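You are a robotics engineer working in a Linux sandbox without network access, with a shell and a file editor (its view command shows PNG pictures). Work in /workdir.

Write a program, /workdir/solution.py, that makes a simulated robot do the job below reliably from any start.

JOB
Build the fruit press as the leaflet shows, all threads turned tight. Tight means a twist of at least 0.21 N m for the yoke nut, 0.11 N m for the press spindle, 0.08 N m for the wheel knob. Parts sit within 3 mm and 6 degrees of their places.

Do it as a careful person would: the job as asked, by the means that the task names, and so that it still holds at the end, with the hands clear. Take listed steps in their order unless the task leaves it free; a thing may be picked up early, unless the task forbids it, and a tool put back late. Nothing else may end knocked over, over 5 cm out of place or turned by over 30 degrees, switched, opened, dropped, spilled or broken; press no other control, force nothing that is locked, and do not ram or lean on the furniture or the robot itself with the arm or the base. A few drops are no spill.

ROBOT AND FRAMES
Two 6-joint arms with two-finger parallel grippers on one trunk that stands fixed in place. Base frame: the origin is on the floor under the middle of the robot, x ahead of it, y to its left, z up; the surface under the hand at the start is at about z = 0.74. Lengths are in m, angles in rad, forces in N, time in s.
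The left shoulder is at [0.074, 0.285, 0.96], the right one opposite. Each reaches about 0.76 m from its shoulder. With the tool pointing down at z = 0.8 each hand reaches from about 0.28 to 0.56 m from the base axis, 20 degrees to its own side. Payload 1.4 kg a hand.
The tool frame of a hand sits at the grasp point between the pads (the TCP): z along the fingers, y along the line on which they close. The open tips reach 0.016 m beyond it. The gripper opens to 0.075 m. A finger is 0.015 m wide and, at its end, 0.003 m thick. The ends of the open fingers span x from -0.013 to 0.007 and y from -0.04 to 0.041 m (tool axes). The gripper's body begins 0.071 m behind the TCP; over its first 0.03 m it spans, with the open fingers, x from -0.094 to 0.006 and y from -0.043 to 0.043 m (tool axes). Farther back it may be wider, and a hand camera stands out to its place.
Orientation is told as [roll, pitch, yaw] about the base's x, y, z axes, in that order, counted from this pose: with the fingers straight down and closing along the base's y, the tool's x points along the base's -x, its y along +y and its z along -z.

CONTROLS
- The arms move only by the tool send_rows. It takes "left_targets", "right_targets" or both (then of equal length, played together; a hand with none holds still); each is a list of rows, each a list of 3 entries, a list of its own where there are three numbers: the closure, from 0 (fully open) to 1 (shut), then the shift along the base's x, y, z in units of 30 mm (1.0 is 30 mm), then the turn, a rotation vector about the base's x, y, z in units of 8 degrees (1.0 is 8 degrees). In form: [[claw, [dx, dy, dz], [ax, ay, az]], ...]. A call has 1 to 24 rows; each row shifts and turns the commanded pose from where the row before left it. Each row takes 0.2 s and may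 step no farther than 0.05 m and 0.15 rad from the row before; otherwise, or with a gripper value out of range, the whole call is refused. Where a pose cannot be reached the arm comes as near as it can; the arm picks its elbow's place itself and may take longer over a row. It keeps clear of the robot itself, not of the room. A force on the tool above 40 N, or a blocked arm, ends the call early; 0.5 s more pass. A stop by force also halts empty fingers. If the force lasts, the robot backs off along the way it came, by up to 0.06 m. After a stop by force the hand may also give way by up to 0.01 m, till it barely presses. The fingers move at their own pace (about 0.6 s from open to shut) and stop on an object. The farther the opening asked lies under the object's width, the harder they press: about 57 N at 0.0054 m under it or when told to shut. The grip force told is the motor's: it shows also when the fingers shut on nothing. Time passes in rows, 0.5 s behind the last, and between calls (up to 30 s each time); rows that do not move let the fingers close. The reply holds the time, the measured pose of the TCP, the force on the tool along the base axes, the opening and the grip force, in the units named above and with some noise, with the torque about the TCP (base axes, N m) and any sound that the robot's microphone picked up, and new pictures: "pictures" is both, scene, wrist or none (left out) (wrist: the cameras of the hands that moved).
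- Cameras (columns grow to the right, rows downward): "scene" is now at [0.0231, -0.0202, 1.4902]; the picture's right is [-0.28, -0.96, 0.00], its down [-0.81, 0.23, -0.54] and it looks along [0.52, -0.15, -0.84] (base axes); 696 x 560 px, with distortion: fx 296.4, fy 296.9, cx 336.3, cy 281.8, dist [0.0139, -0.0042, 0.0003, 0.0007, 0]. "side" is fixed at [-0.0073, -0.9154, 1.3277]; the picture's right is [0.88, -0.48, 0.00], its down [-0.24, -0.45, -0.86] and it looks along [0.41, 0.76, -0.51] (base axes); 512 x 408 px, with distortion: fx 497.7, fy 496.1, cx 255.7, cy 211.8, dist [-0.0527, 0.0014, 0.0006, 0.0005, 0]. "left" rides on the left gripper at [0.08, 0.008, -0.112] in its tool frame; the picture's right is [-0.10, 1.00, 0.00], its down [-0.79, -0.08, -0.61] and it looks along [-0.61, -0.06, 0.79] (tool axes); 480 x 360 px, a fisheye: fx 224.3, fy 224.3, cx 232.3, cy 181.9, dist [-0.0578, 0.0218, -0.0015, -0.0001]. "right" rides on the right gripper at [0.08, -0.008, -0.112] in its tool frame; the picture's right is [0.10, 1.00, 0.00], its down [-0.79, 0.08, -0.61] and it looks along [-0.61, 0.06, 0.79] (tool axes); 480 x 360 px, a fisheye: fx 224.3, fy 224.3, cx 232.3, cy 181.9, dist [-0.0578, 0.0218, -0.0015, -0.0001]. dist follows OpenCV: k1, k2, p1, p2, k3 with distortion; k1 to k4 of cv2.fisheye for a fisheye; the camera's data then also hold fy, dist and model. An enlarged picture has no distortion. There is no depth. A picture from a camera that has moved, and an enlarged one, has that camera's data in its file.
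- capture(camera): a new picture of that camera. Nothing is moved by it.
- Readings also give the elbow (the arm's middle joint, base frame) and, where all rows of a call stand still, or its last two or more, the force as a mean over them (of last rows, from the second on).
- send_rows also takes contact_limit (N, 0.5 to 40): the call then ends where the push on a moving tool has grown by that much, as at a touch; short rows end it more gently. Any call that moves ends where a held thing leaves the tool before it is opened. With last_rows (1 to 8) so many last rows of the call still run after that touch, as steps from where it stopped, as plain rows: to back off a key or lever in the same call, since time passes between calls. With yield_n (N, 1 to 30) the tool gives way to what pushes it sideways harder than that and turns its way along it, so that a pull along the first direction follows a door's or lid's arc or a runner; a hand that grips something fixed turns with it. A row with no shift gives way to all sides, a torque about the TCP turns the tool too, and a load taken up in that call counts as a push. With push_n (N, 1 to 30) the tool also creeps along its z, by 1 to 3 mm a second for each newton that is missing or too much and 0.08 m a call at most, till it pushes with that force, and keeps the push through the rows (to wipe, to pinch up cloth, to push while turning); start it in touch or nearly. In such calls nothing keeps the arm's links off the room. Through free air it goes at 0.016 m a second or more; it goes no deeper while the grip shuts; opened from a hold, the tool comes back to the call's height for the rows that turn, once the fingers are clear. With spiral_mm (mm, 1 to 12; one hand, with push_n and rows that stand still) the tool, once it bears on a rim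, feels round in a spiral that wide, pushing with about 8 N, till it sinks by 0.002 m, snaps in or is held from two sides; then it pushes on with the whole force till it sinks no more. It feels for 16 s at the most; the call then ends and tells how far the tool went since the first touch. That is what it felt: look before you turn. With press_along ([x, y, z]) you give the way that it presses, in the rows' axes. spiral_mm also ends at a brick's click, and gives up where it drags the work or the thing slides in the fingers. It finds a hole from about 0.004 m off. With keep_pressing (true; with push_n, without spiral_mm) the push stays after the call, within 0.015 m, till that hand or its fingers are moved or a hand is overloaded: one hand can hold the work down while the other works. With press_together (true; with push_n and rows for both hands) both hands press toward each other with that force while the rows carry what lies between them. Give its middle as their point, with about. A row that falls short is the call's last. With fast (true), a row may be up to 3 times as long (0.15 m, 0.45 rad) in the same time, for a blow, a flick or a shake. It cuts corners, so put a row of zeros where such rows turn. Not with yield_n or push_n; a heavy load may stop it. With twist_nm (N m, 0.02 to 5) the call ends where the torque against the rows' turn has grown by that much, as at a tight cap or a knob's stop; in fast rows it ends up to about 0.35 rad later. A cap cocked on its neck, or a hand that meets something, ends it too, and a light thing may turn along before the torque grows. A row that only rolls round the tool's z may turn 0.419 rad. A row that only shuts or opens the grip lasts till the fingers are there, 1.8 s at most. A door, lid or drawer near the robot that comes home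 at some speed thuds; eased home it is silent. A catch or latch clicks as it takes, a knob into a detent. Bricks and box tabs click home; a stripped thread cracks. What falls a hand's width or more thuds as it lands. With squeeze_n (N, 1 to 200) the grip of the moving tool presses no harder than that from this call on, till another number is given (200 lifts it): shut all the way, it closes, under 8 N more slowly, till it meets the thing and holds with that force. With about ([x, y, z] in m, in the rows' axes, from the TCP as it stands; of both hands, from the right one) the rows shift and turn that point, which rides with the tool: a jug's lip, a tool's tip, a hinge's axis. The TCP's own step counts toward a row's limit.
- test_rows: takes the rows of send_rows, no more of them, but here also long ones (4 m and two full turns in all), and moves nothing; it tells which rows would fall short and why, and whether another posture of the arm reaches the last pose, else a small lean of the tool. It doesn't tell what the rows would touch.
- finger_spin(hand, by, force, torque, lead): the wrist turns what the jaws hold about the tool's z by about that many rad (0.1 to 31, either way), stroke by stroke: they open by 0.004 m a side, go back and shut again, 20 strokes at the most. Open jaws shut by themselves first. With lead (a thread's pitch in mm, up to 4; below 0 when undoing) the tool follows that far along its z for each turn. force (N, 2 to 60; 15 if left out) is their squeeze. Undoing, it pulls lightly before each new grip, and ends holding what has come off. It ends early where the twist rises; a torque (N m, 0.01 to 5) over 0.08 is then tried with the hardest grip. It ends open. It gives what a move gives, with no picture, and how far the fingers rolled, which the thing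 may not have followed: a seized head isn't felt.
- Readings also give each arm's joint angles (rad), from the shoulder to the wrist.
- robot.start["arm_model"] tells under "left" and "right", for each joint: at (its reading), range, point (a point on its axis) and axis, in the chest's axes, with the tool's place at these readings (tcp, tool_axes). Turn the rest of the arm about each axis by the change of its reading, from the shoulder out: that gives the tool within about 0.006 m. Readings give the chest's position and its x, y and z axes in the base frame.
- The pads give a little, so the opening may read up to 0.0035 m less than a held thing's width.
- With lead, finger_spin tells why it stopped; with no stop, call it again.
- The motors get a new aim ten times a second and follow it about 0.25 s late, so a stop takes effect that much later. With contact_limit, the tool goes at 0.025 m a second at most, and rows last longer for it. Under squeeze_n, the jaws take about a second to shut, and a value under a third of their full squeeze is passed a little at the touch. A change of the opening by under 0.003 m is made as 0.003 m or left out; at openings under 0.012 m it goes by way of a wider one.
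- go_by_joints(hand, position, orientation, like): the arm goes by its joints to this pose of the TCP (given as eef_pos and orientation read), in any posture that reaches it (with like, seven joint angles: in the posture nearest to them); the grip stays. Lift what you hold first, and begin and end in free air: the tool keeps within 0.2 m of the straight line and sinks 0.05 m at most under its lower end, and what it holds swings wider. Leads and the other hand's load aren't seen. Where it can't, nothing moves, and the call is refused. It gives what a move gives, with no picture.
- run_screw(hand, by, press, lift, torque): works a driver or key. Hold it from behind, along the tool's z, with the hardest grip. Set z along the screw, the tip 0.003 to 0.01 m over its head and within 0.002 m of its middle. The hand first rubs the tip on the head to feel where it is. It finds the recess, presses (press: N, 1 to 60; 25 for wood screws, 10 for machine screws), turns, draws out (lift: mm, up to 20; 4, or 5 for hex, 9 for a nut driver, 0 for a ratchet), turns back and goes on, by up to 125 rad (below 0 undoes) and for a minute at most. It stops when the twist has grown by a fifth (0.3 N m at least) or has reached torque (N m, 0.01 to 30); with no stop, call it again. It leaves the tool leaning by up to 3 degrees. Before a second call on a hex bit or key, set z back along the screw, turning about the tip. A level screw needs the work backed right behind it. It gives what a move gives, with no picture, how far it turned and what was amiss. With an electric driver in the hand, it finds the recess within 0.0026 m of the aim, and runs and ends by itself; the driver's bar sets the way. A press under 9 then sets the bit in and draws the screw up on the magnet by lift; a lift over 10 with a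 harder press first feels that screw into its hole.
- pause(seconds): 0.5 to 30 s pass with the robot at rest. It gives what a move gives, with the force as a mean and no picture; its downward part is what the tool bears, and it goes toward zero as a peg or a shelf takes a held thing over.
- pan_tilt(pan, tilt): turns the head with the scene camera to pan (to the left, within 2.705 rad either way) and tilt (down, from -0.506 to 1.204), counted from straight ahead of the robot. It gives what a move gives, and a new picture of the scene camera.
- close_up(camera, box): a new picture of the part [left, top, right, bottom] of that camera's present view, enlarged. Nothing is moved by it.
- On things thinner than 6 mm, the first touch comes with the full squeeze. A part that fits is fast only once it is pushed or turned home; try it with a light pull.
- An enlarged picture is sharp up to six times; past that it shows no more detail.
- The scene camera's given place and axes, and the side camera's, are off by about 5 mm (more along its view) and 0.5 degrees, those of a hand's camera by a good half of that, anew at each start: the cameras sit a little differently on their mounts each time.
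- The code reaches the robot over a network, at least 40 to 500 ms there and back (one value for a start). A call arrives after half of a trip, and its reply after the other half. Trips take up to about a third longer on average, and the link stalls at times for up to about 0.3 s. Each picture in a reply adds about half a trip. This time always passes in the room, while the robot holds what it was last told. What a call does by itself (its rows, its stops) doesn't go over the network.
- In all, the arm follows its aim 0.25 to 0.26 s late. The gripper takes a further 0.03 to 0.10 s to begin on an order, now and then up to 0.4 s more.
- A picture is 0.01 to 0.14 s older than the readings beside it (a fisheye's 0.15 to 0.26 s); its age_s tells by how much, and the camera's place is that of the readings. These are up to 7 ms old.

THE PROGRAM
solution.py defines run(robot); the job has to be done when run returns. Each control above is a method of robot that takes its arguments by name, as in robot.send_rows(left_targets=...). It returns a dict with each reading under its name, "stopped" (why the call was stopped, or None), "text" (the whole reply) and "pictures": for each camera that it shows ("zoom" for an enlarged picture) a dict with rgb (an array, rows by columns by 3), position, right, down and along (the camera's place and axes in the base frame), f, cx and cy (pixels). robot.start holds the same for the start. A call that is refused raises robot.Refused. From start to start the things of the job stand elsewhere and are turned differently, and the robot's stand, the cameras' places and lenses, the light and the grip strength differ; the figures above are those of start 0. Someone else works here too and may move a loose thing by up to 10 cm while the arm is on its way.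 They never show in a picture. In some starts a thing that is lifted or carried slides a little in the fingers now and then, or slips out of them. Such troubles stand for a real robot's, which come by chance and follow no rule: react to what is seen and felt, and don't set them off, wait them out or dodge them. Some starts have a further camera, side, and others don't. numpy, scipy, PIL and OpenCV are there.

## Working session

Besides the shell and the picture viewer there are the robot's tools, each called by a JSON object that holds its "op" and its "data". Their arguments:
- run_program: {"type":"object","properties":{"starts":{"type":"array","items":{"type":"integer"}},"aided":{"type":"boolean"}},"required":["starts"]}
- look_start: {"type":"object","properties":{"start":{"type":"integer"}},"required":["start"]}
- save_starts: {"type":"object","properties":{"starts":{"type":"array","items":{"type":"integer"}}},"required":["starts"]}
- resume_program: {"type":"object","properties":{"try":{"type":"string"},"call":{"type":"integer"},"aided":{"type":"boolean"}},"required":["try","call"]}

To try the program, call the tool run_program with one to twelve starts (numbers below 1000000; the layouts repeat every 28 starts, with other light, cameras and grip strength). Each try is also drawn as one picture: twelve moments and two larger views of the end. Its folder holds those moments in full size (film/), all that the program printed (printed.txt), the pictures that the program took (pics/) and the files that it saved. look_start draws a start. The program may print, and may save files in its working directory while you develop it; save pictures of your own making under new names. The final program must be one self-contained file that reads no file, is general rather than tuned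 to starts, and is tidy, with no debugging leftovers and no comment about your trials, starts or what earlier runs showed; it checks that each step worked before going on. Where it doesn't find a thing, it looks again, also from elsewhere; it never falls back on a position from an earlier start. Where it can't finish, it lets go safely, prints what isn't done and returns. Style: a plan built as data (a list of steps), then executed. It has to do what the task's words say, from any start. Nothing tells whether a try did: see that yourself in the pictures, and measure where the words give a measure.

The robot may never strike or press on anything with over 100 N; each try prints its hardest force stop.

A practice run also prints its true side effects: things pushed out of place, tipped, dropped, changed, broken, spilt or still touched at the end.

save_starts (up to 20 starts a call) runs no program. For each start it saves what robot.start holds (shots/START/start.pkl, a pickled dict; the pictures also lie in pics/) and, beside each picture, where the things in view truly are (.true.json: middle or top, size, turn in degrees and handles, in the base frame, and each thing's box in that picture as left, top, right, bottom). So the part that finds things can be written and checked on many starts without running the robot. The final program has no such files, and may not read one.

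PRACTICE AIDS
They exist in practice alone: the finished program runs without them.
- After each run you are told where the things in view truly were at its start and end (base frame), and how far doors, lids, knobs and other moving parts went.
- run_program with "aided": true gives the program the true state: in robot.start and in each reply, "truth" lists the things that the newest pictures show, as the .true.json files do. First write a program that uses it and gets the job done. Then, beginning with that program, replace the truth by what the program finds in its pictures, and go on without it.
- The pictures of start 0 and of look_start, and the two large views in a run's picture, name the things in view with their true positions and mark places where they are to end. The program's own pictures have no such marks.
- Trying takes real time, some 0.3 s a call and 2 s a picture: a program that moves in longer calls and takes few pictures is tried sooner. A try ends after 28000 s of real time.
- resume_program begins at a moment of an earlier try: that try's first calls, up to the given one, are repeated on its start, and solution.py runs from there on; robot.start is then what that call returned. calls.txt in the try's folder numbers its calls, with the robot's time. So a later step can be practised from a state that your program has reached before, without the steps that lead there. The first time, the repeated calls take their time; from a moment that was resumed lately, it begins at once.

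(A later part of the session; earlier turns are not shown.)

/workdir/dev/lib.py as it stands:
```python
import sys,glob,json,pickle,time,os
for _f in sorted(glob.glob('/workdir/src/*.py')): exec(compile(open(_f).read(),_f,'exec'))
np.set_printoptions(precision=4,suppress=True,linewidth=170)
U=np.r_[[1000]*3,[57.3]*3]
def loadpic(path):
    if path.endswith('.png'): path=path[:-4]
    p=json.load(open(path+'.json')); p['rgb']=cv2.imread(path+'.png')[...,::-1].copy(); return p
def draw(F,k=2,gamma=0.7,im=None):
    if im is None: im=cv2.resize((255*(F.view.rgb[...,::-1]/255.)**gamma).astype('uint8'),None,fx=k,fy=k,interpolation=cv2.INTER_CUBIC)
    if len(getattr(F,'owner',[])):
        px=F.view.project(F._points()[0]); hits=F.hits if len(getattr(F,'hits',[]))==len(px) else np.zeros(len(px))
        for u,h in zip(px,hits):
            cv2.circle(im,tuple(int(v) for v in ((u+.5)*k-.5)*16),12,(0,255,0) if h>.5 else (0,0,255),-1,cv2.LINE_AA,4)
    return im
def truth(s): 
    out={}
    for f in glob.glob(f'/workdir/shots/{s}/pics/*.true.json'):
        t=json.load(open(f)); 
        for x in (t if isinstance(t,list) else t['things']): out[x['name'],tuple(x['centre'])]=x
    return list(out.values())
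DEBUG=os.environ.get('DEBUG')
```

```bash
cd /workdir; ls; wc -l src/*.py; cat dev/s3.py; cat dev/allsurvey.sh; grep -n "quality" src/*.py | cut -c1-200
```

```text
dev
mont.py
pics
runs
shots
solution.py
src
start0
states
v
worlds
   185 src/a_geometry.py
   194 src/b_solids.py
   134 src/c_parts.py
   294 src/d_vision.py
   106 src/e_survey.py
   392 src/f_world.py
    63 src/g_head.py
   313 src/h_arm.py
   408 src/i_planner.py
   509 src/j_job.py
    55 src/k_plan.py
  2653 total
from s2 import *
G0=Guess.__init__
def gi(s,*a): G0(s,*a); 
import lib
def bf(w,t,views): print('--',t.name); G['t']=t
def after_bt(w,item,view,shape,Ts,screens,doubts):
    T=Ts[0]
    if G['t'].name in sys.argv[2:]: print('   ',fmt(T[:2,3]*1e3,0),'->',fmt(item.pose[:2,3]*1e3,0),f'{np.degrees(yaw_of(item.pose)):.0f}',ms(item))
hook(World,'find',lambda w,t,v:G.update(t=t),lambda w,r,t,v:print('--',t.name,r and fmt(t.middle*1e3,0)) if t.name in sys.argv[2:] or not r else 0); bo=World.best_of; World.best_of=lambda w,*a:(lambda r:(after_bt(w,r,*a),r)[1])(bo(*a))
def gi(s,*a):
    G0(s,*a)
    if G['t'].name in sys.argv[2:]: print('        guess match %.2f score %.2f'%(s.match,s.score))
Guess.__init__=gi
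w,H,F,R=survey('../runs/'+sys.argv[1]); cv2.imwrite('../v/a.png',draw(F,1))
print(' '.join(f'{t.name.split()[-1][:4]}{ms(t.sighting)}' for t in w.things if t.sighting))
export OMP_NUM_THREADS=1 OPENBLAS_NUM_THREADS=1; cd /workdir/dev
python3 s2.py 008_start{0..9} > /tmp/sa.txt 2>&1 & python3 s2.py 008_start{10,11} 011_start{12..19} > /tmp/sb.txt 2>&1; wait; cat /tmp/sa.txt /tmp/sb.txt | sed 's/array//g'
src/d_vision.py:124:    def quality(self):
src/f_world.py:335:            match = np.mean([item.quality for item in items.values()]) + 0.06 * min(len(items) - 1, 2)
src/f_world.py:366:            best.pose, best.match = item.pose, max(item.quality, best.match)
```

```bash
cd /workdir; cat src/e_survey.py
```

```text
# ---------------------------------------------------------------- finding things in a wide picture

def ground_grid(step, z=TABLE_Z):
    """Points on the table's plane, as far as any arm reaches."""
    x, y = np.meshgrid(np.arange(0.08, 0.9, step), np.arange(-0.8, 0.8, step), indexing='ij')
    points = np.c_[x.ravel(), y.ravel(), np.full(x.size, z)]
    return points[np.min([norm(points[:, :2] - SHOULDER[hand][:2], axis=1) for hand in HANDS], 0) < 0.8]


def stitched(tiles):
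    """One picture out of enlarged pictures from one place."""
    f = np.mean([tile['f'] for tile in tiles])
    boxes = np.array([(np.array([[0, 0], tile['rgb'].shape[1::-1]]) - [tile['cx'], tile['cy']]) * f / tile['f']
                      for tile in tiles])
    low = boxes[:, 0].min(0)
    size = tuple((boxes[:, 1].max(0) - low).astype(int).tolist())
    rgb = np.zeros((size[1], size[0], 3), np.uint8)
    for tile, box in zip(tiles, boxes):
        warp = np.c_[np.eye(2) * f / tile['f'], box[0] - low]
        cv2.warpAffine(tile['rgb'], warp, size, rgb, cv2.INTER_CUBIC, cv2.BORDER_TRANSPARENT)
    return {**tiles[0], 'rgb': rgb, 'f': f, 'cx': -low[0], 'cy': -low[1]}


class Palette:
    """The colours of a picture, counted from that of the table, which is what most of the work area shows."""

    def __init__(self, view):
        self.masks = {}
        logs = np.log(cv2.GaussianBlur(view.rgb.astype(np.float32), (0, 0), 1.0) + 3)
        self.chroma, self.light = logs[..., [0, 2]] - logs[..., 1:2], logs[..., 1]
        pixels = view.project(ground_grid(0.008))
        columns, rows = pixels[view.inside(pixels)].round().astype(int).T
        lit = self.light[rows, columns] > np.percentile(self.light[rows, columns], 80) - 0.6
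        chroma, light = self.chroma[rows, columns][lit], self.light[rows, columns][lit]
        blueness = chroma[:, 1] - chroma[:, 0]
        table = np.abs(blueness - np.percentile(blueness, 80)) < 0.07
        self.chroma -= np.median(chroma[table], 0)
        self.light -= np.median(light[table])

    def mask(self, names):
        """How much each pixel is like one of these colours, which bright light may bleach."""
        if not self.masks.keys() >= set(names):
            for name in set(names) - self.masks.keys():
                colour, spread = np.float32(COLOURS[name][:2]), COLOURS[name][2]
                strength = np.clip(self.chroma @ colour / max(colour @ colour, 1e-6), COLOURS[name][3], 1.3)
                stray = ((self.chroma - strength[..., None] * colour) ** 2).sum(2)
                self.masks[name] = np.exp(-0.5 * stray / (spread * (0.5 + 0.5 * strength)) ** 2)
                if name == 'black':
                    self.masks[name] *= self.light < cv2.blur(self.light, (61, 61)) - 0.3
        return np.max([self.masks[name] for name in names], 0)


def outline_from_above(shape, rest):
    """Edge points, points on the top, and points on the table around it, for a shape that lies in the pose rest."""
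    edges = np.c_[apply(rest, shape.edges[:, :3]), shape.edges[:, 3:] @ rest[:3, :3].T]
    eye = apply(inv(rest), UP * 5)
    edges = edges[~shape.hides(shape.edges[:, :3], eye) & (np.abs(edges[:, 5]) < 0.7)]
    skin = apply(rest, shape.skin)
    low, high = skin.min(0)[:2] - 0.012, skin.max(0)[:2] + 0.012
    x, y = np.random.default_rng(0).uniform(low, high, (1500, 2)).T
    z = np.max([solid.heights(rest, x, y) for solid in shape.solids], 0)
    tops, beside = np.c_[x, y, z][z > 0], np.c_[x, y, 0 * x][z <= 0]
    return edges[np.linspace(0, len(edges) - 1, 70).astype(int)], tops[:40], beside[:25]


def candidates(view, mask, shape, rest, looks, places, count=4):
    """The likeliest poses of a shape on the table, by its colour's mask and by the picture's edges."""
    edges, tops, beside = outline_from_above(shape, rest)
    reach = norm(tops[:, :2], axis=1).max()
    turns = [rz(yaw) for yaw in (np.arange(0, 2 * np.pi / looks, min(0.25, 0.005 / reach)) if looks else [0])]
    places = places[view.inside(view.project(places))]
    if not len(places):
        return []
    maps, mask = view.edge_maps(), np.pad(mask, 1)

    def scores(places, turns, by_edges):
        pixels, slopes = (a.astype(np.float32) for a in view.slopes(places))

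        def cells(points):
            where = (slopes.reshape(-1, 3) @ points.T.astype(np.float32)).reshape(len(places), 2, -1) + pixels[..., None]
            return tuple(np.clip(where[:, k] + 1.5, 0, view.size[k] + 1).astype(np.int32) for k in (1, 0))
        rows = []
        for turn in turns:
            rows.append(0.4 * mask[cells(tops @ turn.T)].mean(1) - 0.4 * mask[cells(beside @ turn.T)].mean(1))
            if by_edges:
                along = slopes @ turn @ edges[:, 3:].T
                direction = np.round(np.arctan2(along[:, 0], -along[:, 1]) / (np.pi / 8)).astype(int) % 8
                rows[-1] += maps[(direction, *cells(edges[:, :3] @ turn.T))].mean(1)
        return np.array(rows)
    places = places[np.argsort(-scores(places, turns[::4], False).max(0))[:500]]
    places = (places[:, None] + np.array(list(itertools.product((-2, 2), (-2, 2), (0,)))) * MM).reshape(-1, 3)
    table, found = scores(places, turns, True), []
    for _ in range(count):
        turn, place = np.unravel_index(table.argmax(), table.shape)
        found.append(pose(places[place], turns[turn]) @ rest)
        table[:, norm(places - places[place], axis=1) < min(0.5 * reach, 0.012)] = -9
    return found


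def colour_share(view, mask, shape, T, rest, screens):
    """How much of the visible top of a shape at T has its colour."""
    points = apply(T @ inv(rest), outline_from_above(shape, rest)[1])
    pixels = view.project(points[~hidden(points, view.pose[:3, 3], screens)])
    return mask[tuple(pixels[view.inside(pixels)].round().astype(int).T[::-1])].sum() / max(len(pixels), 10)
```

```bash
cd /workdir; cat src/f_world.py
```

```text
# ---------------------------------------------------------------- what is where

def doubt(shift_mm, turn_deg):
    return np.r_[np.broadcast_to(shift_mm, 3) * MM, np.broadcast_to(turn_deg, 3) * DEG]


LEAST_DOUBT = doubt(0.25, 0.15)
ON_TABLE, FALLEN = doubt((2.5, 2.5, 0), (0, 0, 2)), doubt(4, 5)
ROBOT = Item(Shape([prism(rectangle(250, 870), 740, 862, place=at(40), show='')]
                   + [prism(50, 862, 1000, place=at(60, side), show='') for side in (-300, 300)]), np.eye(4))
MAST = Shape([prism(100, 862, 1450)])


@dataclass(eq=False)
class Thing:
    name: str
    kind: Kind
    support: 'Thing' = None     # what it rests on; None for the table
    local: np.ndarray = None    # its pose there; None while it is held or not found
    slack: np.ndarray = None    # how freely it lies there
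    doubt: np.ndarray = None    # how far its pose may be off
    sighting: Item = None       # how it fitted the last picture
    tight: bool = False
    bound: 'Place' = None       # where it was last taken to
    trace: np.ndarray = None    # the point near which it last got lost
    sought: tuple = ()          # the points near which it was sought in vain
    astray: bool = False        # whether no hand has set it down since

    @property
    def shown(self):
        return self.sighting is not None and self.sighting.fits

    @property
    def absent(self):
        item = self.sighting
        return item is not None and item.seen >= 12 and (item.match < 0.35 or item.weakest < 0.22)

    @property
    def pose(self):
        return self.support.pose @ self.local if self.support else self.local

    @property
    def stack(self):
        """From what lies on the table up to the thing itself."""
        return (self.support.stack if self.support else []) + [self]

    @property
    def located(self):
        return all(thing.local is not None for thing in self.stack)

    @property
    def middle(self):
        return apply(self.pose, self.kind.shape.centre)

    def put(self, T, support, slack):
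        self.support, self.local = support, inv(support.pose) @ T if support else T
        self.slack = self.doubt = slack

    def lose(self, trace):
        self.support, self.local, self.trace, self.sought, self.astray = None, None, trace, (), True

    def forget_turn(self):
        self.doubt = np.r_[self.doubt[:5], 45 * DEG * bool(self.kind.looks)]

    def loosen(self, share):
        self.doubt = np.maximum(self.doubt, share * self.slack)

    def freedom(self):
        doubts = self.doubt.copy()
        upright = tilt_of(self.pose) < 20 * DEG
        if upright and (not self.kind.looks or doubts[5] > 20 * DEG):
            doubts[5] = 0
        return Freedom(self.pose if upright else pose(self.middle), np.diag(doubts)[:, doubts > 0])


@dataclass
class Guess:
    """Where a thing may be, and how well that agrees with the pictures that show the place."""
    pose: np.ndarray
    rest: np.ndarray
    doubts: np.ndarray
    views: list
    match: float
    score: float


def spread_about(shape, T, doubts):
    return Freedom(pose(apply(T, shape.centre)), np.diag(doubts)[:, doubts > 0])


class Terrain:
    """The height of whatever stands on and around the table, as seen from straight above."""
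    CORNER, CELLS, UNIT = np.array([-0.2, -0.95]), (1200, 1800), 0.25 * MM

    def __init__(self, floor, placed):
        self.heights, self.widened = floor.copy(), {}
        for shape, T in placed:
            for solid in shape.solids:
                corners = (apply(T, solid.skin)[:, :2] - self.CORNER) / MM
                low = np.maximum(corners.min(0).astype(int) - 1, 0)
                high = np.minimum(corners.max(0).astype(int) + 3, self.CELLS)
                x, y = np.meshgrid(*(self.CORNER[k] + np.arange(low[k], high[k]) * MM for k in (0, 1)), indexing='ij')
                patch = self.heights[low[0]:high[0], low[1]:high[1]]
                patch[:] = np.maximum(patch, (solid.heights(T, x, y) - TABLE_Z) / self.UNIT)

    def above(self, points, margin):
        """How far the points lie above the highest thing within the margin (mm) around them."""
        cell = 1 if margin <= 8 else 3 if margin <= 20 else 6
        if margin not in self.widened:
            coarse = cv2.dilate(self.heights, np.ones((cell, cell)))[::cell, ::cell]
            across = 2 * int(round(margin / cell)) + 1
            self.widened[margin] = cv2.dilate(coarse, cv2.getStructuringElement(cv2.MORPH_ELLIPSE, (across, across)))
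        heights = self.widened[margin]
        index = np.clip((points[..., :2] - self.CORNER) / (cell * MM) + 0.5, 0, np.array(heights.shape) - 1).astype(int)
        return points[..., 2] - TABLE_Z - heights[index[..., 0], index[..., 1]] * self.UNIT

    def clear(self, points, margin, below=None):
        return self.above(points, margin).min() > (margin if below is None else below) * MM


class World:
    """The things of the job, and the room around them."""

    def __init__(self):
        self.base, self.rack, self.holder = Thing('press base', BASE), Thing('rack', RACK), Thing('holder', HOLDER)
        self.staves = [Thing(f'stave {k + 1}', STAVE, self.rack, slot, doubt((0.5, 2, 0), (0.5, 1, 1)), np.zeros(6))
                       for k, slot in enumerate(RACK_SLOTS)]
        self.spindle = Thing('spindle', SPINDLE, self.holder, at(z=HOLDER_FLOOR),
                             doubt((0.7, 0.7, 0.4), 2), doubt((0.3, 0.3, 0), (1, 1, 45)))
        self.sieve, self.hoop, self.block = Thing('sieve', SIEVE), Thing('hoop', HOOP), Thing('press block', BLOCK)
        self.cap, self.yoke, self.wheel = Thing('thrust cap', CAP), Thing('yoke', YOKE), Thing('hand wheel', WHEEL)
        self.nuts, self.knob = [Thing('first nut', NUT), Thing('second nut', NUT)], Thing('knob', KNOB)
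        self.things = [self.base, self.rack, self.sieve, self.hoop, self.block, self.yoke, self.holder, self.wheel,
                       self.cap, *self.nuts, self.knob, self.spindle, *self.staves]
        self.floor = np.zeros(Terrain.CELLS, np.int16)
        self.table = self.spare = None

    def located(self, but=()):
        return [thing for thing in self.things if thing.located and not set(thing.stack) & set(but)]

    def missing(self):
        return [thing for thing in self.things if thing.local is None]

    def homes(self, thing):
        """The places that are made to keep a thing of this kind."""
        if thing.kind is STAVE:
            return [Place(self.rack, slot, ((16 * MM, MM),)) for slot in RACK_SLOTS]
        return [Place(self.holder, at(z=HOLDER_FLOOR), ((26 * MM, 0.6 * MM),))] if thing.kind is SPINDLE else []

    def suspect_elsewhere(self, thing):
        """After a vain search for a lost thing: the next is where it was bound for, or far from where it was sought."""
        if thing.trace is not None:
            thing.sought += (thing.trace,)
            spots = [seat.entry[:3, 3] for seat in self.seats(thing) if seat is thing.bound]
            thing.trace = max(spots + [other.middle for other in self.located()],
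                              key=lambda spot: min(0.15, *(norm((spot - trace)[:2]) for trace in thing.sought)))

    def seats(self, thing):
        """The places into which a thing may have dropped."""
        return [place for place in self.homes(thing) + [thing.bound] if place and place.support and place.support.located]

    def terrain(self, but=(), more=(), walls=True):
        return Terrain(self.floor * walls, [(thing.kind.shape, thing.pose) for thing in self.located(but)] + list(more))

    def buried(self, thing):
        """Whether a thing is lost, or has fallen and lies under another."""
        return not thing.located or thing.astray and not self.terrain([thing]).clear(
            apply(thing.pose, thing.kind.shape.skin), 0, -12)

    def read_room(self, view):
        """Finds the table; what stands behind its last visible part counts as a wall."""
        cell = 5
        x, y = np.meshgrid(*(Terrain.CORNER[k] + np.arange(2, Terrain.CELLS[k], cell) * MM for k in (0, 1)),
                           indexing='ij')
        points, eye = np.c_[x.ravel(), y.ravel(), np.full(x.size, TABLE_Z + MM)], view.pose[:3, 3]
        pixels, palette = view.project(points), view.palette
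        shows = ((palette.mask(['table']) > 0.25) & (palette.light > -0.9)).astype(np.uint8)
        columns, rows = np.clip(pixels, 0, view.size - 1).round().astype(int).T
        bare = cv2.morphologyEx(shows, cv2.MORPH_OPEN, np.ones((3, 3)))[rows, columns] & view.inside(pixels)
        bare &= ~hidden(points, eye, [ROBOT]) & (points[:, 0] > 0.1)
        covered = hidden(points, eye, [Item(thing.kind.shape, thing.pose) for thing in self.located()])
        covered = cv2.dilate(covered.reshape(x.shape).astype(np.uint8), np.ones((5, 5)))
        labels = cv2.connectedComponents(cv2.morphologyEx(bare.reshape(x.shape) | covered, cv2.MORPH_OPEN,
                                                          np.ones((5, 5))), connectivity=4)[1].ravel()
        table = labels == np.bincount(labels[labels > 0]).argmax()
        away = norm(points[:, :2] - eye[:2], axis=1)
        sector = np.degrees(np.arctan2(points[:, 1] - eye[1], points[:, 0] - eye[0])).round().astype(int) % 360
        farthest = np.zeros(360)
        np.maximum.at(farthest, sector[table], away[table])
        beyond = (away > farthest[sector] + 0.005) & (farthest[sector] > 0)
        walls = np.kron(beyond.reshape(x.shape), np.ones((cell, cell))) * 0.6 / Terrain.UNIT
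        self.floor = Terrain(walls.astype(np.int16), [(ROBOT.shape, ROBOT.pose), (MAST, ROBOT.pose)]).heights
        self.table = points[table] - UP * MM
        if self.located():
            planes = ConvexHull(np.vstack([apply(thing.pose, thing.kind.shape.skin[::5])[:, :2]
                                           for thing in self.located()])).equations
            table &= (points[:, :2] @ planes[:, :2].T + planes[:, 2]).max(1) < 0.05
            self.spare = cv2.distanceTransform(table.reshape(x.shape).astype(np.uint8), cv2.DIST_L2, 5) * cell * MM

    def room_around(self, points):
        """How much safe table there is around the points."""
        index = np.clip((points[..., :2] - Terrain.CORNER) / (5 * MM), 0, np.array(self.spare.shape) - 1).astype(int)
        return self.spare[index[..., 0], index[..., 1]]

    def in_view(self, view, but=()):
        def shows(thing):
            toward = thing.middle - view.pose[:3, 3]
            return (toward @ view.pose[:3, 2] > -thing.kind.shape.radius
                    and view.inside(view.project(apply(thing.pose, thing.kind.shape.skin[::7]))).any())
        return [thing for thing in self.located(but) if shows(thing)]

    def screens(self, view, but=()):
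        return [*(Item(thing.kind.shape, thing.pose) for thing in self.in_view(view, but)), *view.screens, ROBOT]

    def fit(self, view, camera, wanted=()):
        """Fits the camera and the things in view to a picture, and takes over what fitted well.

        The wanted things are searched for one by one if need be. Gives the fit, or None where nothing fitted."""
        things, screens = self.in_view(view), [*view.screens, ROBOT]
        for thing in self.things:
            thing.sighting = None
        if not things:
            return None
        free = {below: below.freedom() for thing in things for below in thing.stack}
        items = {thing: Item(thing.kind.shape, thing.pose, tuple(free[below] for below in thing.stack))
                 for thing in things}

        def fit_of(some, after=None):
            others = [Item(thing.kind.shape, thing.pose) for thing in things if thing not in some]
            return Fit(view, [items[thing] for thing in some], camera, screens + others, after)

        def fitting():
            return [thing for thing in things if items[thing].fits]
        rigid = Fit(view, [Item(thing.kind.shape, thing.pose) for thing in things], camera, screens).search()
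        fit = fit_of(things).start_from(rigid).refine((6, 3.5, 2))
        fit = fit_of(fitting()).start_from(fit).refine((3, 2)) if fitting() else None
        for thing in wanted:
            if thing in things and items[thing].seen >= 12 and thing not in fitting():
                alone = fit_of([thing], fit).search()
                fit = alone if thing in fitting() else fit
        moves = {}
        for thing, item in items.items():
            thing.sighting = item
        for thing in {below for thing in fitting() for below in thing.stack}:
            moves[thing] = inv(thing.pose) @ fit.moved(free[thing]) @ thing.pose
        for thing, move in moves.items():
            left = np.sqrt(free[thing].spread ** 2 @ np.diag(fit.covariance)[fit.columns[free[thing]]])
            thing.local = thing.local @ move
            thing.doubt = np.where(left > 0, np.maximum(left, np.minimum(LEAST_DOUBT, thing.doubt)), thing.doubt)
        return fit

    def group(self, thing):
        """The shape and the colours of a thing with all that rests on it."""
        def relative(other):
            return np.eye(4) if other is thing else relative(other.support) @ other.local
        members = [other for other in self.things if thing in other.stack
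                   and all(link.local is not None for link in other.stack[len(thing.stack):])]
        if len(members) == 1:
            return thing.kind.shape, thing.kind.colours, thing.kind.looks
        return (Shape([solid.moved(relative(other)) for other in members for solid in other.kind.shape.solids]),
                {colour for other in members for colour in other.kind.colours}, 1)

    @staticmethod
    def best_of(view, shape, poses, screens, doubts):
        """Fits a shape at each of the poses; gives the best item, with its fitted pose."""
        items = [Item(shape, T, (spread_about(shape, T, doubts),)) for T in poses]
        for item in items:
            fit = Fit(view, [item], None, screens)
            item.pose = (fit.search(2, 2000) if shape.radius > 0.1 else fit.refine((6, 4, 2.5))).pose_of(item)
        return max(items, key=lambda item: item.match)

    def find_turn(self, thing, view):
        """Tries a thing at all its turns in a picture that shows it from near by."""
        poses, doubts = [thing.pose @ alias for alias in (at(), *thing.kind.aliases)], np.r_[thing.doubt[:5], 5 * DEG]
        item = self.best_of(view, thing.kind.shape, poses, self.screens(view, [thing]), doubts)
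        if item.fits:
            thing.put(item.pose, thing.support, doubts)

    def find_side(self, thing, view):
        """Tries a thing both ways up in a picture that shows it from near by, and not edge on."""
        sight_line = apply(inv(thing.pose), view.pose[:3, 3])
        if abs(sight_line[2]) < 0.4 * norm(sight_line):
            return
        shape, screens, items = thing.kind.shape, self.screens(view, [thing]), []
        for T in (thing.pose, thing.pose @ pose(UP * shape.height, rx(np.pi))):
            items.append(Item(shape, T, (spread_about(shape, T, np.maximum(thing.slack, ON_TABLE)),)))
            items[-1].pose = Fit(view, items[-1:], None, screens).search().pose_of(items[-1])
        same, other = (item.seen * (item.match - 0.3) for item in items)
        if items[1].fits and other > 1.1 * same:
            thing.put(items[1].pose, None, thing.slack)
            thing.sighting = items[1]

    def unexplained(self, view, colours):
        """A mask without the known things of these colours."""
        mask = np.ones(view.size[::-1], np.uint8)
        for thing in self.in_view(view):
            for solid in thing.kind.shape.solids if thing.kind.colours[0] in colours else ():
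                pixels = view.project(apply(thing.pose, solid.skin))
                if solid.hole is None and view.inside(pixels).any():
                    cv2.fillConvexPoly(mask, cv2.convexHull(pixels.astype(np.int32)), 0)
        return mask

    def guesses(self, thing, view, mask, terrain):
        """Likely poses of a thing in a picture: each with how it rests there, and how far it may be off."""
        shape, _, looks = self.group(thing)
        places, level = ground_grid(0.008), doubt((3, 3, 0), (0, 0, 4))
        places = places[KDTree(self.table).query(places, distance_upper_bound=0.2)[0] < shape.radius + 0.02]
        for T in candidates(view, mask, shape, np.eye(4), looks, places[terrain.above(places, 6) > -MM]):
            yield T, np.eye(4), level
        if thing.trace is not None:
            for seat in self.seats(thing):
                yield seat.entry, np.eye(4), level
            places = places[norm(places[:, :2] - thing.trace[:2], axis=1) < 0.25]
            places = np.unique(np.vstack([places] + [places - np.outer(terrain.above(places, margin), UP)
                                                     for margin in (0, 8)]), axis=0)
            for R in (np.eye(3), *thing.kind.rests, *thing.kind.leans):
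                for T in candidates(view, mask, shape, shape.lying(R), looks if abs(R[2, 2]) > 0.99 else 1, places, 6):
                    yield T, shape.lying(R), FALLEN

    def find(self, thing, views):
        """Looks for a thing in pictures of the same scene; true where it is found. One that fell has to show in two."""
        shape, colours, _ = self.group(thing)
        masks = {view: view.palette.mask(colours) * self.unexplained(view, colours) for view in views}
        screens, terrain = {view: self.screens(view) for view in views}, self.terrain(walls=False)

        def rated(T, rest, doubts, items):
            whole = {view: Fit(view, [Item(shape, T)]).count() for view in items}
            items = {view: item for view, item in items.items() if item.seen > max(20, 0.4 * whole[view])}
            skin = apply(T, shape.skin)
            if not items or np.mean(terrain.above(skin, 0) > -2 * MM - doubts[2]) < 0.85 or terrain.clear(skin, 3, 8):
                return None
            share = np.mean([colour_share(view, masks[view], shape, T, rest, screens[view]) for view in items])
            match = np.mean([item.quality for item in items.values()]) + 0.06 * min(len(items) - 1, 2)
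            strayed = 0 if thing.trace is None else max(0, norm(T[:2, 3] - thing.trace[:2]) - 0.15)
            score = match + 0.4 * share - 0.5 * strayed - 0.06 * bool(doubts[2])
            return Guess(T, rest, doubts, list(items), match, score) if share > 0.3 else None

        def in_all(guess):
            order = guess.views + [view for view in views if view not in guess.views]
            free, fit = spread_about(shape, guess.pose, guess.doubts), None
            for view in order:
                item = Item(shape, guess.pose, (free,))
                fit = Fit(view, [item], freedom(view.pose, 0.7, 0.1), screens[view], fit).search(2, 2000)
            items = {view: Item(shape, fit.pose_of(item)) for view in order}
            for view in order:
                Fit(view, [items[view]], freedom(view.pose, 0.7, 0.1), screens[view]).refine((3, 2.5))
            return rated(fit.pose_of(item), guess.rest, guess.doubts, items)

        guesses = []
        for view in views[-2:]:
            for T, rest, doubts in self.guesses(thing, view, masks[view], terrain):
                item = self.best_of(view, shape, [T], screens[view], doubts)
                guesses.append(rated(item.pose, rest, doubts, {view: item}))
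        guesses = sorted(filter(None, guesses), key=lambda guess: -guess.score)
        if len(views) > 1:
            guesses = sorted(filter(None, map(in_all, guesses[:16])), key=lambda guess: -guess.score)
        best = next((guess for guess in guesses if guess.doubts is not FALLEN or len(guess.views) > 1), None)
        if not best or best.score < guesses[0].score - 0.1:
            return False
        view = best.views[0]
        if thing.kind.aliases:
            poses = [best.pose @ alias for alias in (at(), *thing.kind.aliases)]
            item = self.best_of(view, shape, poses, screens[view], best.doubts)
            best.pose, best.match = item.pose, max(item.quality, best.match)
        if best.match >= LEAST_MATCH[thing.kind]:
            self.set_at(thing, best.pose, FALLEN if best.doubts is FALLEN else ON_TABLE)
        return thing.located

    def set_at(self, thing, T, slack):
        """Takes it that a thing lies at about T: in a place that is made for it or on the bare table, if that is near."""
        for seat in self.seats(thing):
            if norm(T[:3, 3] - seat.entry[:3, 3]) < 5 * MM and tilt_of(T) < 6 * DEG:
                turn = yaw_of(inv(seat.entry) @ T)
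                turn -= 0 if seat.thread else wrap(turn, 2 * np.pi / thing.kind.folds)
                thing.put(seat.entry @ at(R=rz(turn)), seat.support, seat.slack)
                return
        shape = thing.kind.shape
        turns = [R @ fold[:3, :3] for R in (np.eye(3), *thing.kind.rests) for fold in around(thing.kind.looks or 72, at())]
        R = max(turns, key=lambda R: R[2] @ T[2, :3])
        level = shifted(shape.lying(rz(yaw_of(T[:3, :3] @ R.T)) @ R), np.r_[apply(T, shape.centre)[:2], TABLE_Z])
        if slack is FALLEN and norm(apply(level, shape.skin) - apply(T, shape.skin), axis=1).max() < 5 * MM:
            T, slack = level, ON_TABLE
        thing.put(T, None, slack)
        thing.loosen(3 * (slack is ON_TABLE))

    def find_missing(self, views):
        in_vain = set()
        for thing in self.missing():
            if thing.kind not in in_vain and not self.find(thing, views):
                in_vain.add(thing.kind)
```

```bash
cd /workdir; cat src/d_vision.py; grep -n "LEAST_MATCH" -A2 src/c_parts.py; cat dev/s2.py dev/f4.py
```

```text
# ---------------------------------------------------------------- pictures

class View:
    """A picture with its camera."""

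    def __init__(self, picture):
        self.rgb = picture['rgb']
        self.size = np.array(self.rgb.shape[1::-1])
        self.focal = np.array([picture['f'], picture.get('fy', picture['f'])])
        self.centre = np.array([picture['cx'], picture['cy']])
        self.model, self.dist = picture.get('model'), picture.get('dist')
        u, _, v = np.linalg.svd(np.c_[picture['right'], picture['down'], picture['along']])
        self.pose = pose(picture['position'], u @ v)
        smooth = cv2.GaussianBlur(self.rgb.astype(np.float32), (0, 0), 0.7)
        self.gx = cv2.Sobel(smooth, cv2.CV_32F, 1, 0, scale=1 / 8)
        self.gy = cv2.Sobel(smooth, cv2.CV_32F, 0, 1, scale=1 / 8)
        self.faint = max(1.5, 1.7 * np.median(np.sqrt((self.gx ** 2 + self.gy ** 2).sum(2))[::3, ::3]))
        self.screens, self._edge_maps = [], {}      # screens: the parts of the hand in it

    def palette(self):
        return Palette(self)

    def _pixels(self, local):
        k = self.dist
        if self.model == 'fisheye':
            r = norm(local[..., :2], axis=-1, keepdims=True) + 1e-12
            angle = np.arctan2(r, local[..., 2:])
            plane = local[..., :2] / r * angle * np.polyval([*k[::-1], 1], angle ** 2)
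        else:
            plane = local[..., :2] / np.maximum(local[..., 2:], 1e-3)
            if self.model == 'radial':
                a, b = plane[..., :1], plane[..., 1:]
                r2 = np.minimum(a * a + b * b, 3)
                plane = plane * (1 + k[0] * r2 + k[1] * r2 * r2) + np.concatenate(
                    [2 * k[2] * a * b + k[3] * (r2 + 2 * a * a), k[2] * (r2 + 2 * b * b) + 2 * k[3] * a * b], -1)
        return plane * self.focal + self.centre

    def project(self, points):
        return self._pixels((np.asarray(points, float) - self.pose[:3, 3]) @ self.pose[:3, :3])

    def slopes(self, points):
        """The points' pixels, and how these move with the points (n by 2 by 3)."""
        pixels = self.project(points)
        return pixels, np.stack([(self.project(points + step) - pixels) / 1e-5 for step in np.eye(3) * 1e-5], -1)

    def inside(self, pixels, border=3):
        within = ((pixels >= border) & (pixels <= self.size - 1 - border)).all(-1)
        if self.model == 'fisheye':
            within &= norm((pixels - self.centre) / self.focal, axis=-1) < 1.02
        return within

    def colours(self, pixels):
        where = np.clip(np.round(pixels).astype(int), 0, self.size - 1)
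        return self.rgb[where[..., 1], where[..., 0]].astype(float)

    def _strength(self, across2, along2):
        power = np.maximum(across2 - 2 * along2, 0)
        return power / (power + 4 * self.faint ** 2) * (power > self.faint ** 2)

    def edges_across(self, pixels, normals, reach, keep=4):
        """The strongest edges on a line through each pixel: their offsets along the normal, and strengths."""
        steps = np.arange(-reach - 1, reach + 1.01, 0.5, dtype=np.float32)
        grid = (pixels[:, None] + steps[:, None] * normals[:, None]).astype(np.float32)
        gx, gy = (cv2.remap(g, grid, None, cv2.INTER_CUBIC) for g in (self.gx, self.gy))
        nx, ny = normals[:, :1, None].astype(np.float32), normals[:, 1:, None].astype(np.float32)
        across, along = ((gx * nx + gy * ny) ** 2).sum(2), ((gy * nx - gx * ny) ** 2).sum(2)
        before, here, after = across[:, :-2], across[:, 1:-1], across[:, 2:]
        strength = self._strength(here, along[:, 1:-1]) * ((here >= before) & (here > after))
        where = steps[1:-1] + 0.25 * (after - before) / np.maximum(2 * here - before - after, 1e-6)
        best = np.argsort(-strength * (1 - 0.3 * (steps[1:-1] / reach) ** 2), 1)[:, :keep]
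        return np.take_along_axis(where, best, 1).clip(-99, 99), np.take_along_axis(strength, best, 1)

    def edge_maps(self, width=3):
        """For eight directions, how much each pixel's neighbourhood stands out by an edge across that direction."""
        if width not in self._edge_maps:
            xx, xy, yy = (self.gx ** 2).sum(2), (self.gx * self.gy).sum(2), (self.gy ** 2).sum(2)
            maps = []
            for angle in np.arange(8) * np.pi / 8:
                c, s = np.float32(np.cos(angle)), np.float32(np.sin(angle))
                across = c * c * xx + 2 * c * s * xy + s * s * yy
                edges = self._strength(across, 1.5 * (xx + yy - across)).astype(np.float32)
                near = cv2.GaussianBlur(cv2.dilate(edges, np.ones((width, width))), (0, 0), width / 3)
                maps.append(near - 0.5 * cv2.blur(near, (7 * width, 7 * width)))
            self._edge_maps[width] = np.pad(np.array(maps), ((0, 0), (1, 1), (1, 1)))
        return self._edge_maps[width]


# ---------------------------------------------------------------- fitting models to a picture

@dataclass(eq=False)
class Freedom:
    """How far something may lie from where it is thought to be: columns of spread are twists in the pivot frame."""
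    pivot: np.ndarray
    spread: np.ndarray

    def motion(self, amounts):
        return self.pivot @ offset(self.spread @ amounts) @ inv(self.pivot)

    def rates(self, points):
        """How the points move with each column (n by 3 by columns)."""
        shifts, turns = self.pivot[:3, :3] @ self.spread[:3], self.pivot[:3, :3] @ self.spread[3:]
        return shifts + np.cross(turns.T, (points - self.pivot[:3, 3])[:, None]).transpose(0, 2, 1)


def freedom(pivot, shift_mm, turn_deg):
    spread = np.diag(np.r_[np.broadcast_to(shift_mm, 3) * MM, np.broadcast_to(turn_deg, 3) * DEG])
    return Freedom(pivot, spread[:, spread.any(0)])


@dataclass(eq=False)
class Item:
    """A shape in a fit. It moves with its freedoms; one that rides on the hand keeps its place in the picture."""
    shape: Shape
    pose: np.ndarray
    freedoms: tuple = ()
    rides: bool = False
    seen: int = 0            # edge points in view
    match: float = 0.0       # share of them that lie on an edge of the picture
    weakest: float = 0.0     # the same for the direction of edges that fits worst

    @property
    def quality(self):
        return (self.match + self.weakest) / 2

    @property
    def fits(self):
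        return self.seen >= 12 and self.match >= self.shape.evidence[0] and self.weakest >= self.shape.evidence[1]


def hidden(points, eye, items):
    """Which points the items hide from the eye."""
    behind = np.zeros(len(points), bool)
    for item in items:
        back = inv(item.pose)
        behind[~behind] = item.shape.hides(apply(back, points[~behind]), apply(back, eye))
    return behind


class Fit:
    """Moves a camera and some items, within their freedoms, till the items' edges lie on those of a picture."""
    SPACING = 3.0            # px between edge points
    NOISE = 1.2              # px; allows for errors that neighbouring points share

    def __init__(self, view, items, camera=None, screens=(), after=None):
        """after: a fit of other items to the same picture, whose result is taken as given."""
        self.view, self.items, self.camera, self.screens = view, items, camera, list(screens)
        self.columns, count = (dict(after.columns), len(after.amounts)) if after else ({}, 0)
        for free in ([camera] if camera else []) + [f for item in items for f in item.freedoms]:
            if free not in self.columns:
                self.columns[free] = slice(count, count + free.spread.shape[1])
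                count += free.spread.shape[1]
        self.amounts, self.covariance, self.score = np.zeros(count), np.eye(count), 0.0
        if after:
            known = len(after.amounts)
            self.amounts[:known], self.covariance[:known, :known] = after.amounts, after.covariance
        self.expected, self.sureness = self.amounts.copy(), inv(self.covariance)

    def start_from(self, other):
        for free in self.columns.keys() & other.columns.keys():
            self.amounts[self.columns[free]] = other.amounts[other.columns[free]]
        return self

    def moved(self, free):
        return free.motion(self.amounts[self.columns[free]]) if free else np.eye(4)

    def pose_of(self, item):
        """The item's fitted pose; for one that rides, as it would be with the camera unmoved."""
        T = item.pose
        for free in item.freedoms[::-1]:
            T = self.moved(free) @ T
        return T

    def _apparent(self, item):
        return self.pose_of(item) if item.rides else inv(self.moved(self.camera)) @ self.pose_of(item)

    def _sample(self):
        """Picks the edge points that are in view."""
        eye, poses = self.view.pose[:3, 3], [self._apparent(item) for item in self.items + self.screens]
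        local, owner = [], []
        for index, (item, T) in enumerate(zip(self.items, poses)):
            edges = item.shape.edges_from(apply(inv(T), eye))
            scale = self.view.focal[0] / norm(apply(T, item.shape.centre) - eye)
            edges = edges[::max(1, int(round(self.SPACING / (scale * EDGE_STEP))))]
            points = apply(T, edges[:, :3])
            rays = (points - eye) / norm(points - eye, axis=1, keepdims=True)
            good = self.view.inside(self.view.project(points)) & (rays @ self.view.pose[:3, 2] > 0.2)
            good &= np.abs((rays * (edges[:, 3:] @ T[:3, :3].T)).sum(1)) < 0.96
            local.append(edges[good])
            owner.append(np.full(good.sum(), index))
        self.local, self.owner = np.vstack(local), np.concatenate(owner)
        visible = ~hidden(self._points()[0], eye, [Item(item.shape, T) for item, T in zip(self.items + self.screens, poses)])
        self.local, self.owner = self.local[visible], self.owner[visible]
        return len(self.owner) >= 8

    def count(self):
        """How many edge points are in view."""
        self._sample()
        return len(self.owner)

    def _points(self):
        poses = np.array([self._apparent(item) for item in self.items])[self.owner]
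        return (np.einsum('nij,nj->ni', poses[:, :3, :3], self.local[:, :3]) + poses[:, :3, 3],
                np.einsum('nij,nj->ni', poses[:, :3, :3], self.local[:, 3:]))

    def _linearise(self):
        """The points' pixels, the edges' normals there, and how the pixels move with the amounts."""
        points, directions = self._points()
        pixels, slopes = self.view.slopes(points)
        along = np.einsum('nij,nj->ni', slopes, directions)
        normals = np.c_[-along[:, 1], along[:, 0]] / (norm(along, axis=1, keepdims=True) + 1e-12)
        rates = np.zeros((len(points), 3, len(self.amounts)))
        camera = self.moved(self.camera)
        for index, item in enumerate(self.items):
            mine = np.flatnonzero(self.owner == index)
            for free in item.freedoms if len(mine) else ():
                rates[mine, :, self.columns[free]] = (free.rates(points[mine]) if item.rides else
                                                      camera[:3, :3].T @ free.rates(apply(camera, points[mine])))
        if self.camera:
            fixed = ~np.array([item.rides for item in self.items])[self.owner]
            rates[fixed, :, self.columns[self.camera]] = -self.camera.rates(points[fixed])
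        return pixels, normals, slopes @ rates

    def refine(self, reaches=(5, 2.5), resample=True):
        """Pulls the edges onto those of the picture, from as many pixels away as the first reach."""
        for reach in reaches:
            if resample and not self._sample():
                self.score = 0.0
                for item in self.items:
                    item.seen, item.match, item.weakest = 0, 0.0, 0.0
                return self
            pixels, normals, rates = self._linearise()
            where, strength = self.view.edges_across(pixels, normals, reach)
            J, start = np.einsum('ni,nik->nk', normals, rates), self.amounts.copy()
            for width in np.geomspace(reach / 1.7, 0.7, 7):
                misses = where - (J @ (self.amounts - start))[:, None]
                pull = strength * np.exp(-0.5 * (misses / width) ** 2)
                weight = pull.sum(1) / (pull.sum(1) + 0.15) / max(self.NOISE, width) ** 2
                miss = (pull * misses).sum(1) / (pull.sum(1) + 1e-9)
                information = J.T @ (J * weight[:, None]) + self.sureness
                self.amounts = self.amounts + np.linalg.solve(
                    information, J.T @ (weight * miss) - self.sureness @ (self.amounts - self.expected))
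        self.covariance = inv(information)
        misses = where - (J @ (self.amounts - start))[:, None]
        self.hits = (np.minimum(2 * strength, 1) * np.exp(-0.5 * (misses / 0.9) ** 2)).max(1)
        surprise = self.amounts - self.expected
        self.score = self.hits.sum() - 0.25 * len(self.hits) - 0.5 * surprise @ self.sureness @ surprise
        facing = (normals @ [np.cos(np.arange(12) * np.pi / 12), np.sin(np.arange(12) * np.pi / 12)]) ** 4
        for index, item in enumerate(self.items):
            mine = self.owner == index
            item.seen, item.match = mine.sum(), self.hits[mine].sum() / max(mine.sum(), 1)
            item.weakest = ((self.hits[mine] @ facing[mine] + 4 * item.match) / (facing[mine].sum(0) + 4)).min()
        return self

    def search(self, tries=4, budget=12000):
        """Tries a grid over the freedoms that move the picture most, then refines the best places."""
        if not self._sample():
            return self.refine()
        pixels, normals, rates = (a[::max(1, len(self.owner) // 350)] for a in self._linearise())
        spread = np.linalg.cholesky(inv(self.sureness))
        _, sizes, ways = np.linalg.svd(rates.reshape(-1, len(spread)) @ spread / np.sqrt(len(pixels)), False)
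        step = 2.0
        while np.prod(2 * np.floor(2.7 * sizes / step) + 1) > budget:
            step *= 1.1
        counts = np.floor(2.7 * sizes / step).astype(int)
        used = np.flatnonzero(counts)
        if not len(used):
            return self.refine()
        grid = np.array(list(itertools.product(*(range(-n, n + 1) for n in counts[used]))), float)
        strides = spread @ ways[used].T * step / sizes[used]
        sigmas = norm(grid * step / sizes[used], axis=1)
        grid, sigmas = grid[sigmas < 3.3], sigmas[sigmas < 3.3]
        shifts = (rates @ strides).astype(np.float32) @ grid.T.astype(np.float32)
        columns, rows = (np.clip(shifts[:, k] + (pixels[:, k, None] + 1.5).astype(np.float32), 0,
                                 self.view.size[k] + 1).astype(np.int32) for k in (0, 1))
        direction = np.round(np.arctan2(normals[:, 1], normals[:, 0]) / (np.pi / 8)).astype(int) % 8
        maps = self.view.edge_maps(2 * int(max(1, step / 2.5)) + 1)
        scores = maps[direction[:, None], rows, columns].mean(0) - 0.002 * sigmas ** 2
        start, results, top = self.amounts, [], scores.max()
        for _ in range(tries):
            best = scores.argmax()
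            if results and scores[best] < 0.7 * top:
                break
            self.amounts = start + strides @ grid[best]
            self.refine((max(4, 1.5 * step), max(3, 0.8 * step), 2.5), resample=False)
            results.append((self.score, self.amounts))
            scores[norm(grid - grid[best], axis=1) < 2.5] = -9
        self.amounts = max(results, key=lambda result: result[0])[1]
        return self.refine((3, 2))

    @property
    def match(self):
        return sum(item.match * item.seen for item in self.items) / max(1, sum(item.seen for item in self.items))
132:LEAST_MATCH = {BASE: 0.45, RACK: 0.5, SIEVE: 0.5, HOOP: 0.6, BLOCK: 0.7, YOKE: 0.7, HOLDER: 0.5, WHEEL: 0.48, CAP: 0.74,
133-               NUT: 0.62, KNOB: 0.66, STAVE: 0.73, SPINDLE: 0.6}      # share of edges that have to be in a picture
134-RACK_SLOTS = [at(row, RACK_PITCH * k, RACK_FLOOR) for row in (-28.1, 28.1) for k in range(-2, 3)]
from wrap import *
class Fake:
    def __init__(s,d):
        fs=[f for f in sorted(glob.glob(d+'/pics/*_scene.png')) if int(os.path.basename(f).split('_')[0])<14]; s.full=loadpic(fs[-1]); n=int(os.path.basename(fs[-1]).split('_')[0]); s.z=[]
        while os.path.exists(f:=f'{d}/pics/{(n:=n+1):03d}_zoom.png') and (p:=loadpic(f))['position'][2]>1.4: s.z.append(p)
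    def capture(s,camera): return {'pictures':{'scene':s.full}}
def survey(d):
    R=Fake(d); w=World(); H=Head(R,w)
    def enl(whole,points): H.v=H._view(stitched(R.z)); return H.v
    H.enlarged=enl; fits=[]; f0=w.fit; w.fit=lambda *a,**k:(fits.append(f0(*a,**k)),fits[-1])[1]
    H.survey(); del w.fit; return w,H,fits[-1],R
def topmap(w,k=2):
    T=w.terrain(); im=cv2.applyColorMap(np.clip(np.sqrt(T.heights/800.)*255,0,255).astype('uint8'),cv2.COLORMAP_JET)
    im[(np.kron(w.spare>0,np.ones((5,5)))>0)&(T.heights==0)]=(200,200,200)
    return im[::-1,::-1][::k,::k].copy()
def dumpw(w,s):
    class P(pickle.Pickler):
        def persistent_id(s,o): return o.name if isinstance(o,Kind) else None
    for t in w.things: t.sighting=None
    os.makedirs('/workdir/worlds',exist_ok=True)
    with gzip.open(f'/workdir/worlds/{s}.pkl','wb',1) as f: P(f).dump(w)
if __name__=='__main__':
  for d in sys.argv[1:]:
    t0=time.time(); w,H,F,R=survey('../runs/'+d); s=int(d.split('start')[1]); errs=[]
    names={'press base':w.base,'sieve base':w.sieve,'top hoop':w.hoop,'press block':w.block,'thrust cap':w.cap,'press yoke':w.yoke}
    for t in truth(s%28):
        th=names.get(t['name'])
        if th and th.located: errs.append(np.round((th.middle[:2]-t['centre'][:2])*1000).astype(int).tolist())
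    print(s,round(time.time()-t0),'missing',[t.name for t in w.things if not t.located],' '.join(f'{t.name.split()[-1][:4]}{t.sighting.match*100:.0f}' for t in w.things[:13] if t.sighting),'err',np.abs(errs-np.mean(errs,0)).max().round())
    cv2.imwrite(f'../v/s{s}.png',draw(F,1)); cv2.imwrite(f'../v/m{s}.png',topmap(w,3)); dumpw(w,s)
from fd import *
W=sys.modules['wrap']; W.log=lambda *a:None
hook(World,'set_at',lambda w,t,T,s:print('   ',t.name,fmt(apply(T,t.kind.shape.centre)*1e3,0),f'{np.degrees(tilt_of(T)):.0f}',end=''))
for d in sys.argv[1:]:
    for f in sorted(glob.glob(f'../runs/{d}/finds/*.pkl')):
        n=int(f[-8:-4]); 
        if f'[{n}] FOUND' not in open(f'../runs/{d}/log.txt').read(): continue
        job,vs=getfind(int(d.split('start')[1]),n,d[:3]); print(d,n,end=''); job.world.find_missing(vs); print(flush=True)
```

```bash
cd /workdir/dev; export OMP_NUM_THREADS=1 OPENBLAS_NUM_THREADS=1; (python3 s3.py 008_start8 rack yoke | cut -c1-220 | head -50) & (python3 s3.py 008_start5 rack | cut -c1-220 | head -30 > /tmp/o5.txt); wait; cat /tmp/o5.txt
```

```text
    (242 -486) -> (243 -475) -5 1825/62/33
        guess match 0.47 score 0.86
    (242 -470) -> (243 -475) -5 1825/62/34
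        guess match 0.48 score 0.86
    (246 -442) -> (246 -443) 175 1824/38/14
        guess match 0.26 score 0.61
    (246 -458) -> (245 -452) 175 1820/38/15
        guess match 0.26 score 0.63
    (243 -475) -> (243 -475) -5 1825/62/33
-- rack False
    (326 -430) -> (323 -432) 76 274/72/58
        guess match 0.65 score 0.97
    (322 -442) -> (323 -433) 76 274/72/56
        guess match 0.64 score 0.95
    (330 -406) -> (329 -408) 77 274/50/16
        guess match 0.33 score 0.62
    (326 -418) -> (323 -432) 76 274/72/56
        guess match 0.64 score 0.96
-- yoke False
base997/89/87 siev1221/78/77 hoop303/86/80 bloc180/92/91 hold148/95/89 whee368/72/64 cap83/92/87 nut53/78/74 nut77/80/77 knob64/85/82 spin97/57/55
    (210 -522) -> (211 -519) 163 1742/63/37
        guess match 0.50 score 0.87
    (214 -510) -> (211 -519) -17 1747/63/35
        guess match 0.49 score 0.88
    (206 -534) -> (205 -541) -17 1687/37/19
        guess match 0.28 score 0.64
    (222 -482) -> (221 -488) 163 1754/34/15
        guess match 0.25 score 0.60
    (211 -519) -> (211 -519) -17 1747/63/35
-- rack False
base1000/87/86 siev1223/82/80 hoop441/81/76 bloc271/88/85 yoke413/93/82 hold218/86/78 whee547/70/65 cap83/86/80 nut77/82/76 nut77/76/70 knob56/81/75 spin151/46/41
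```

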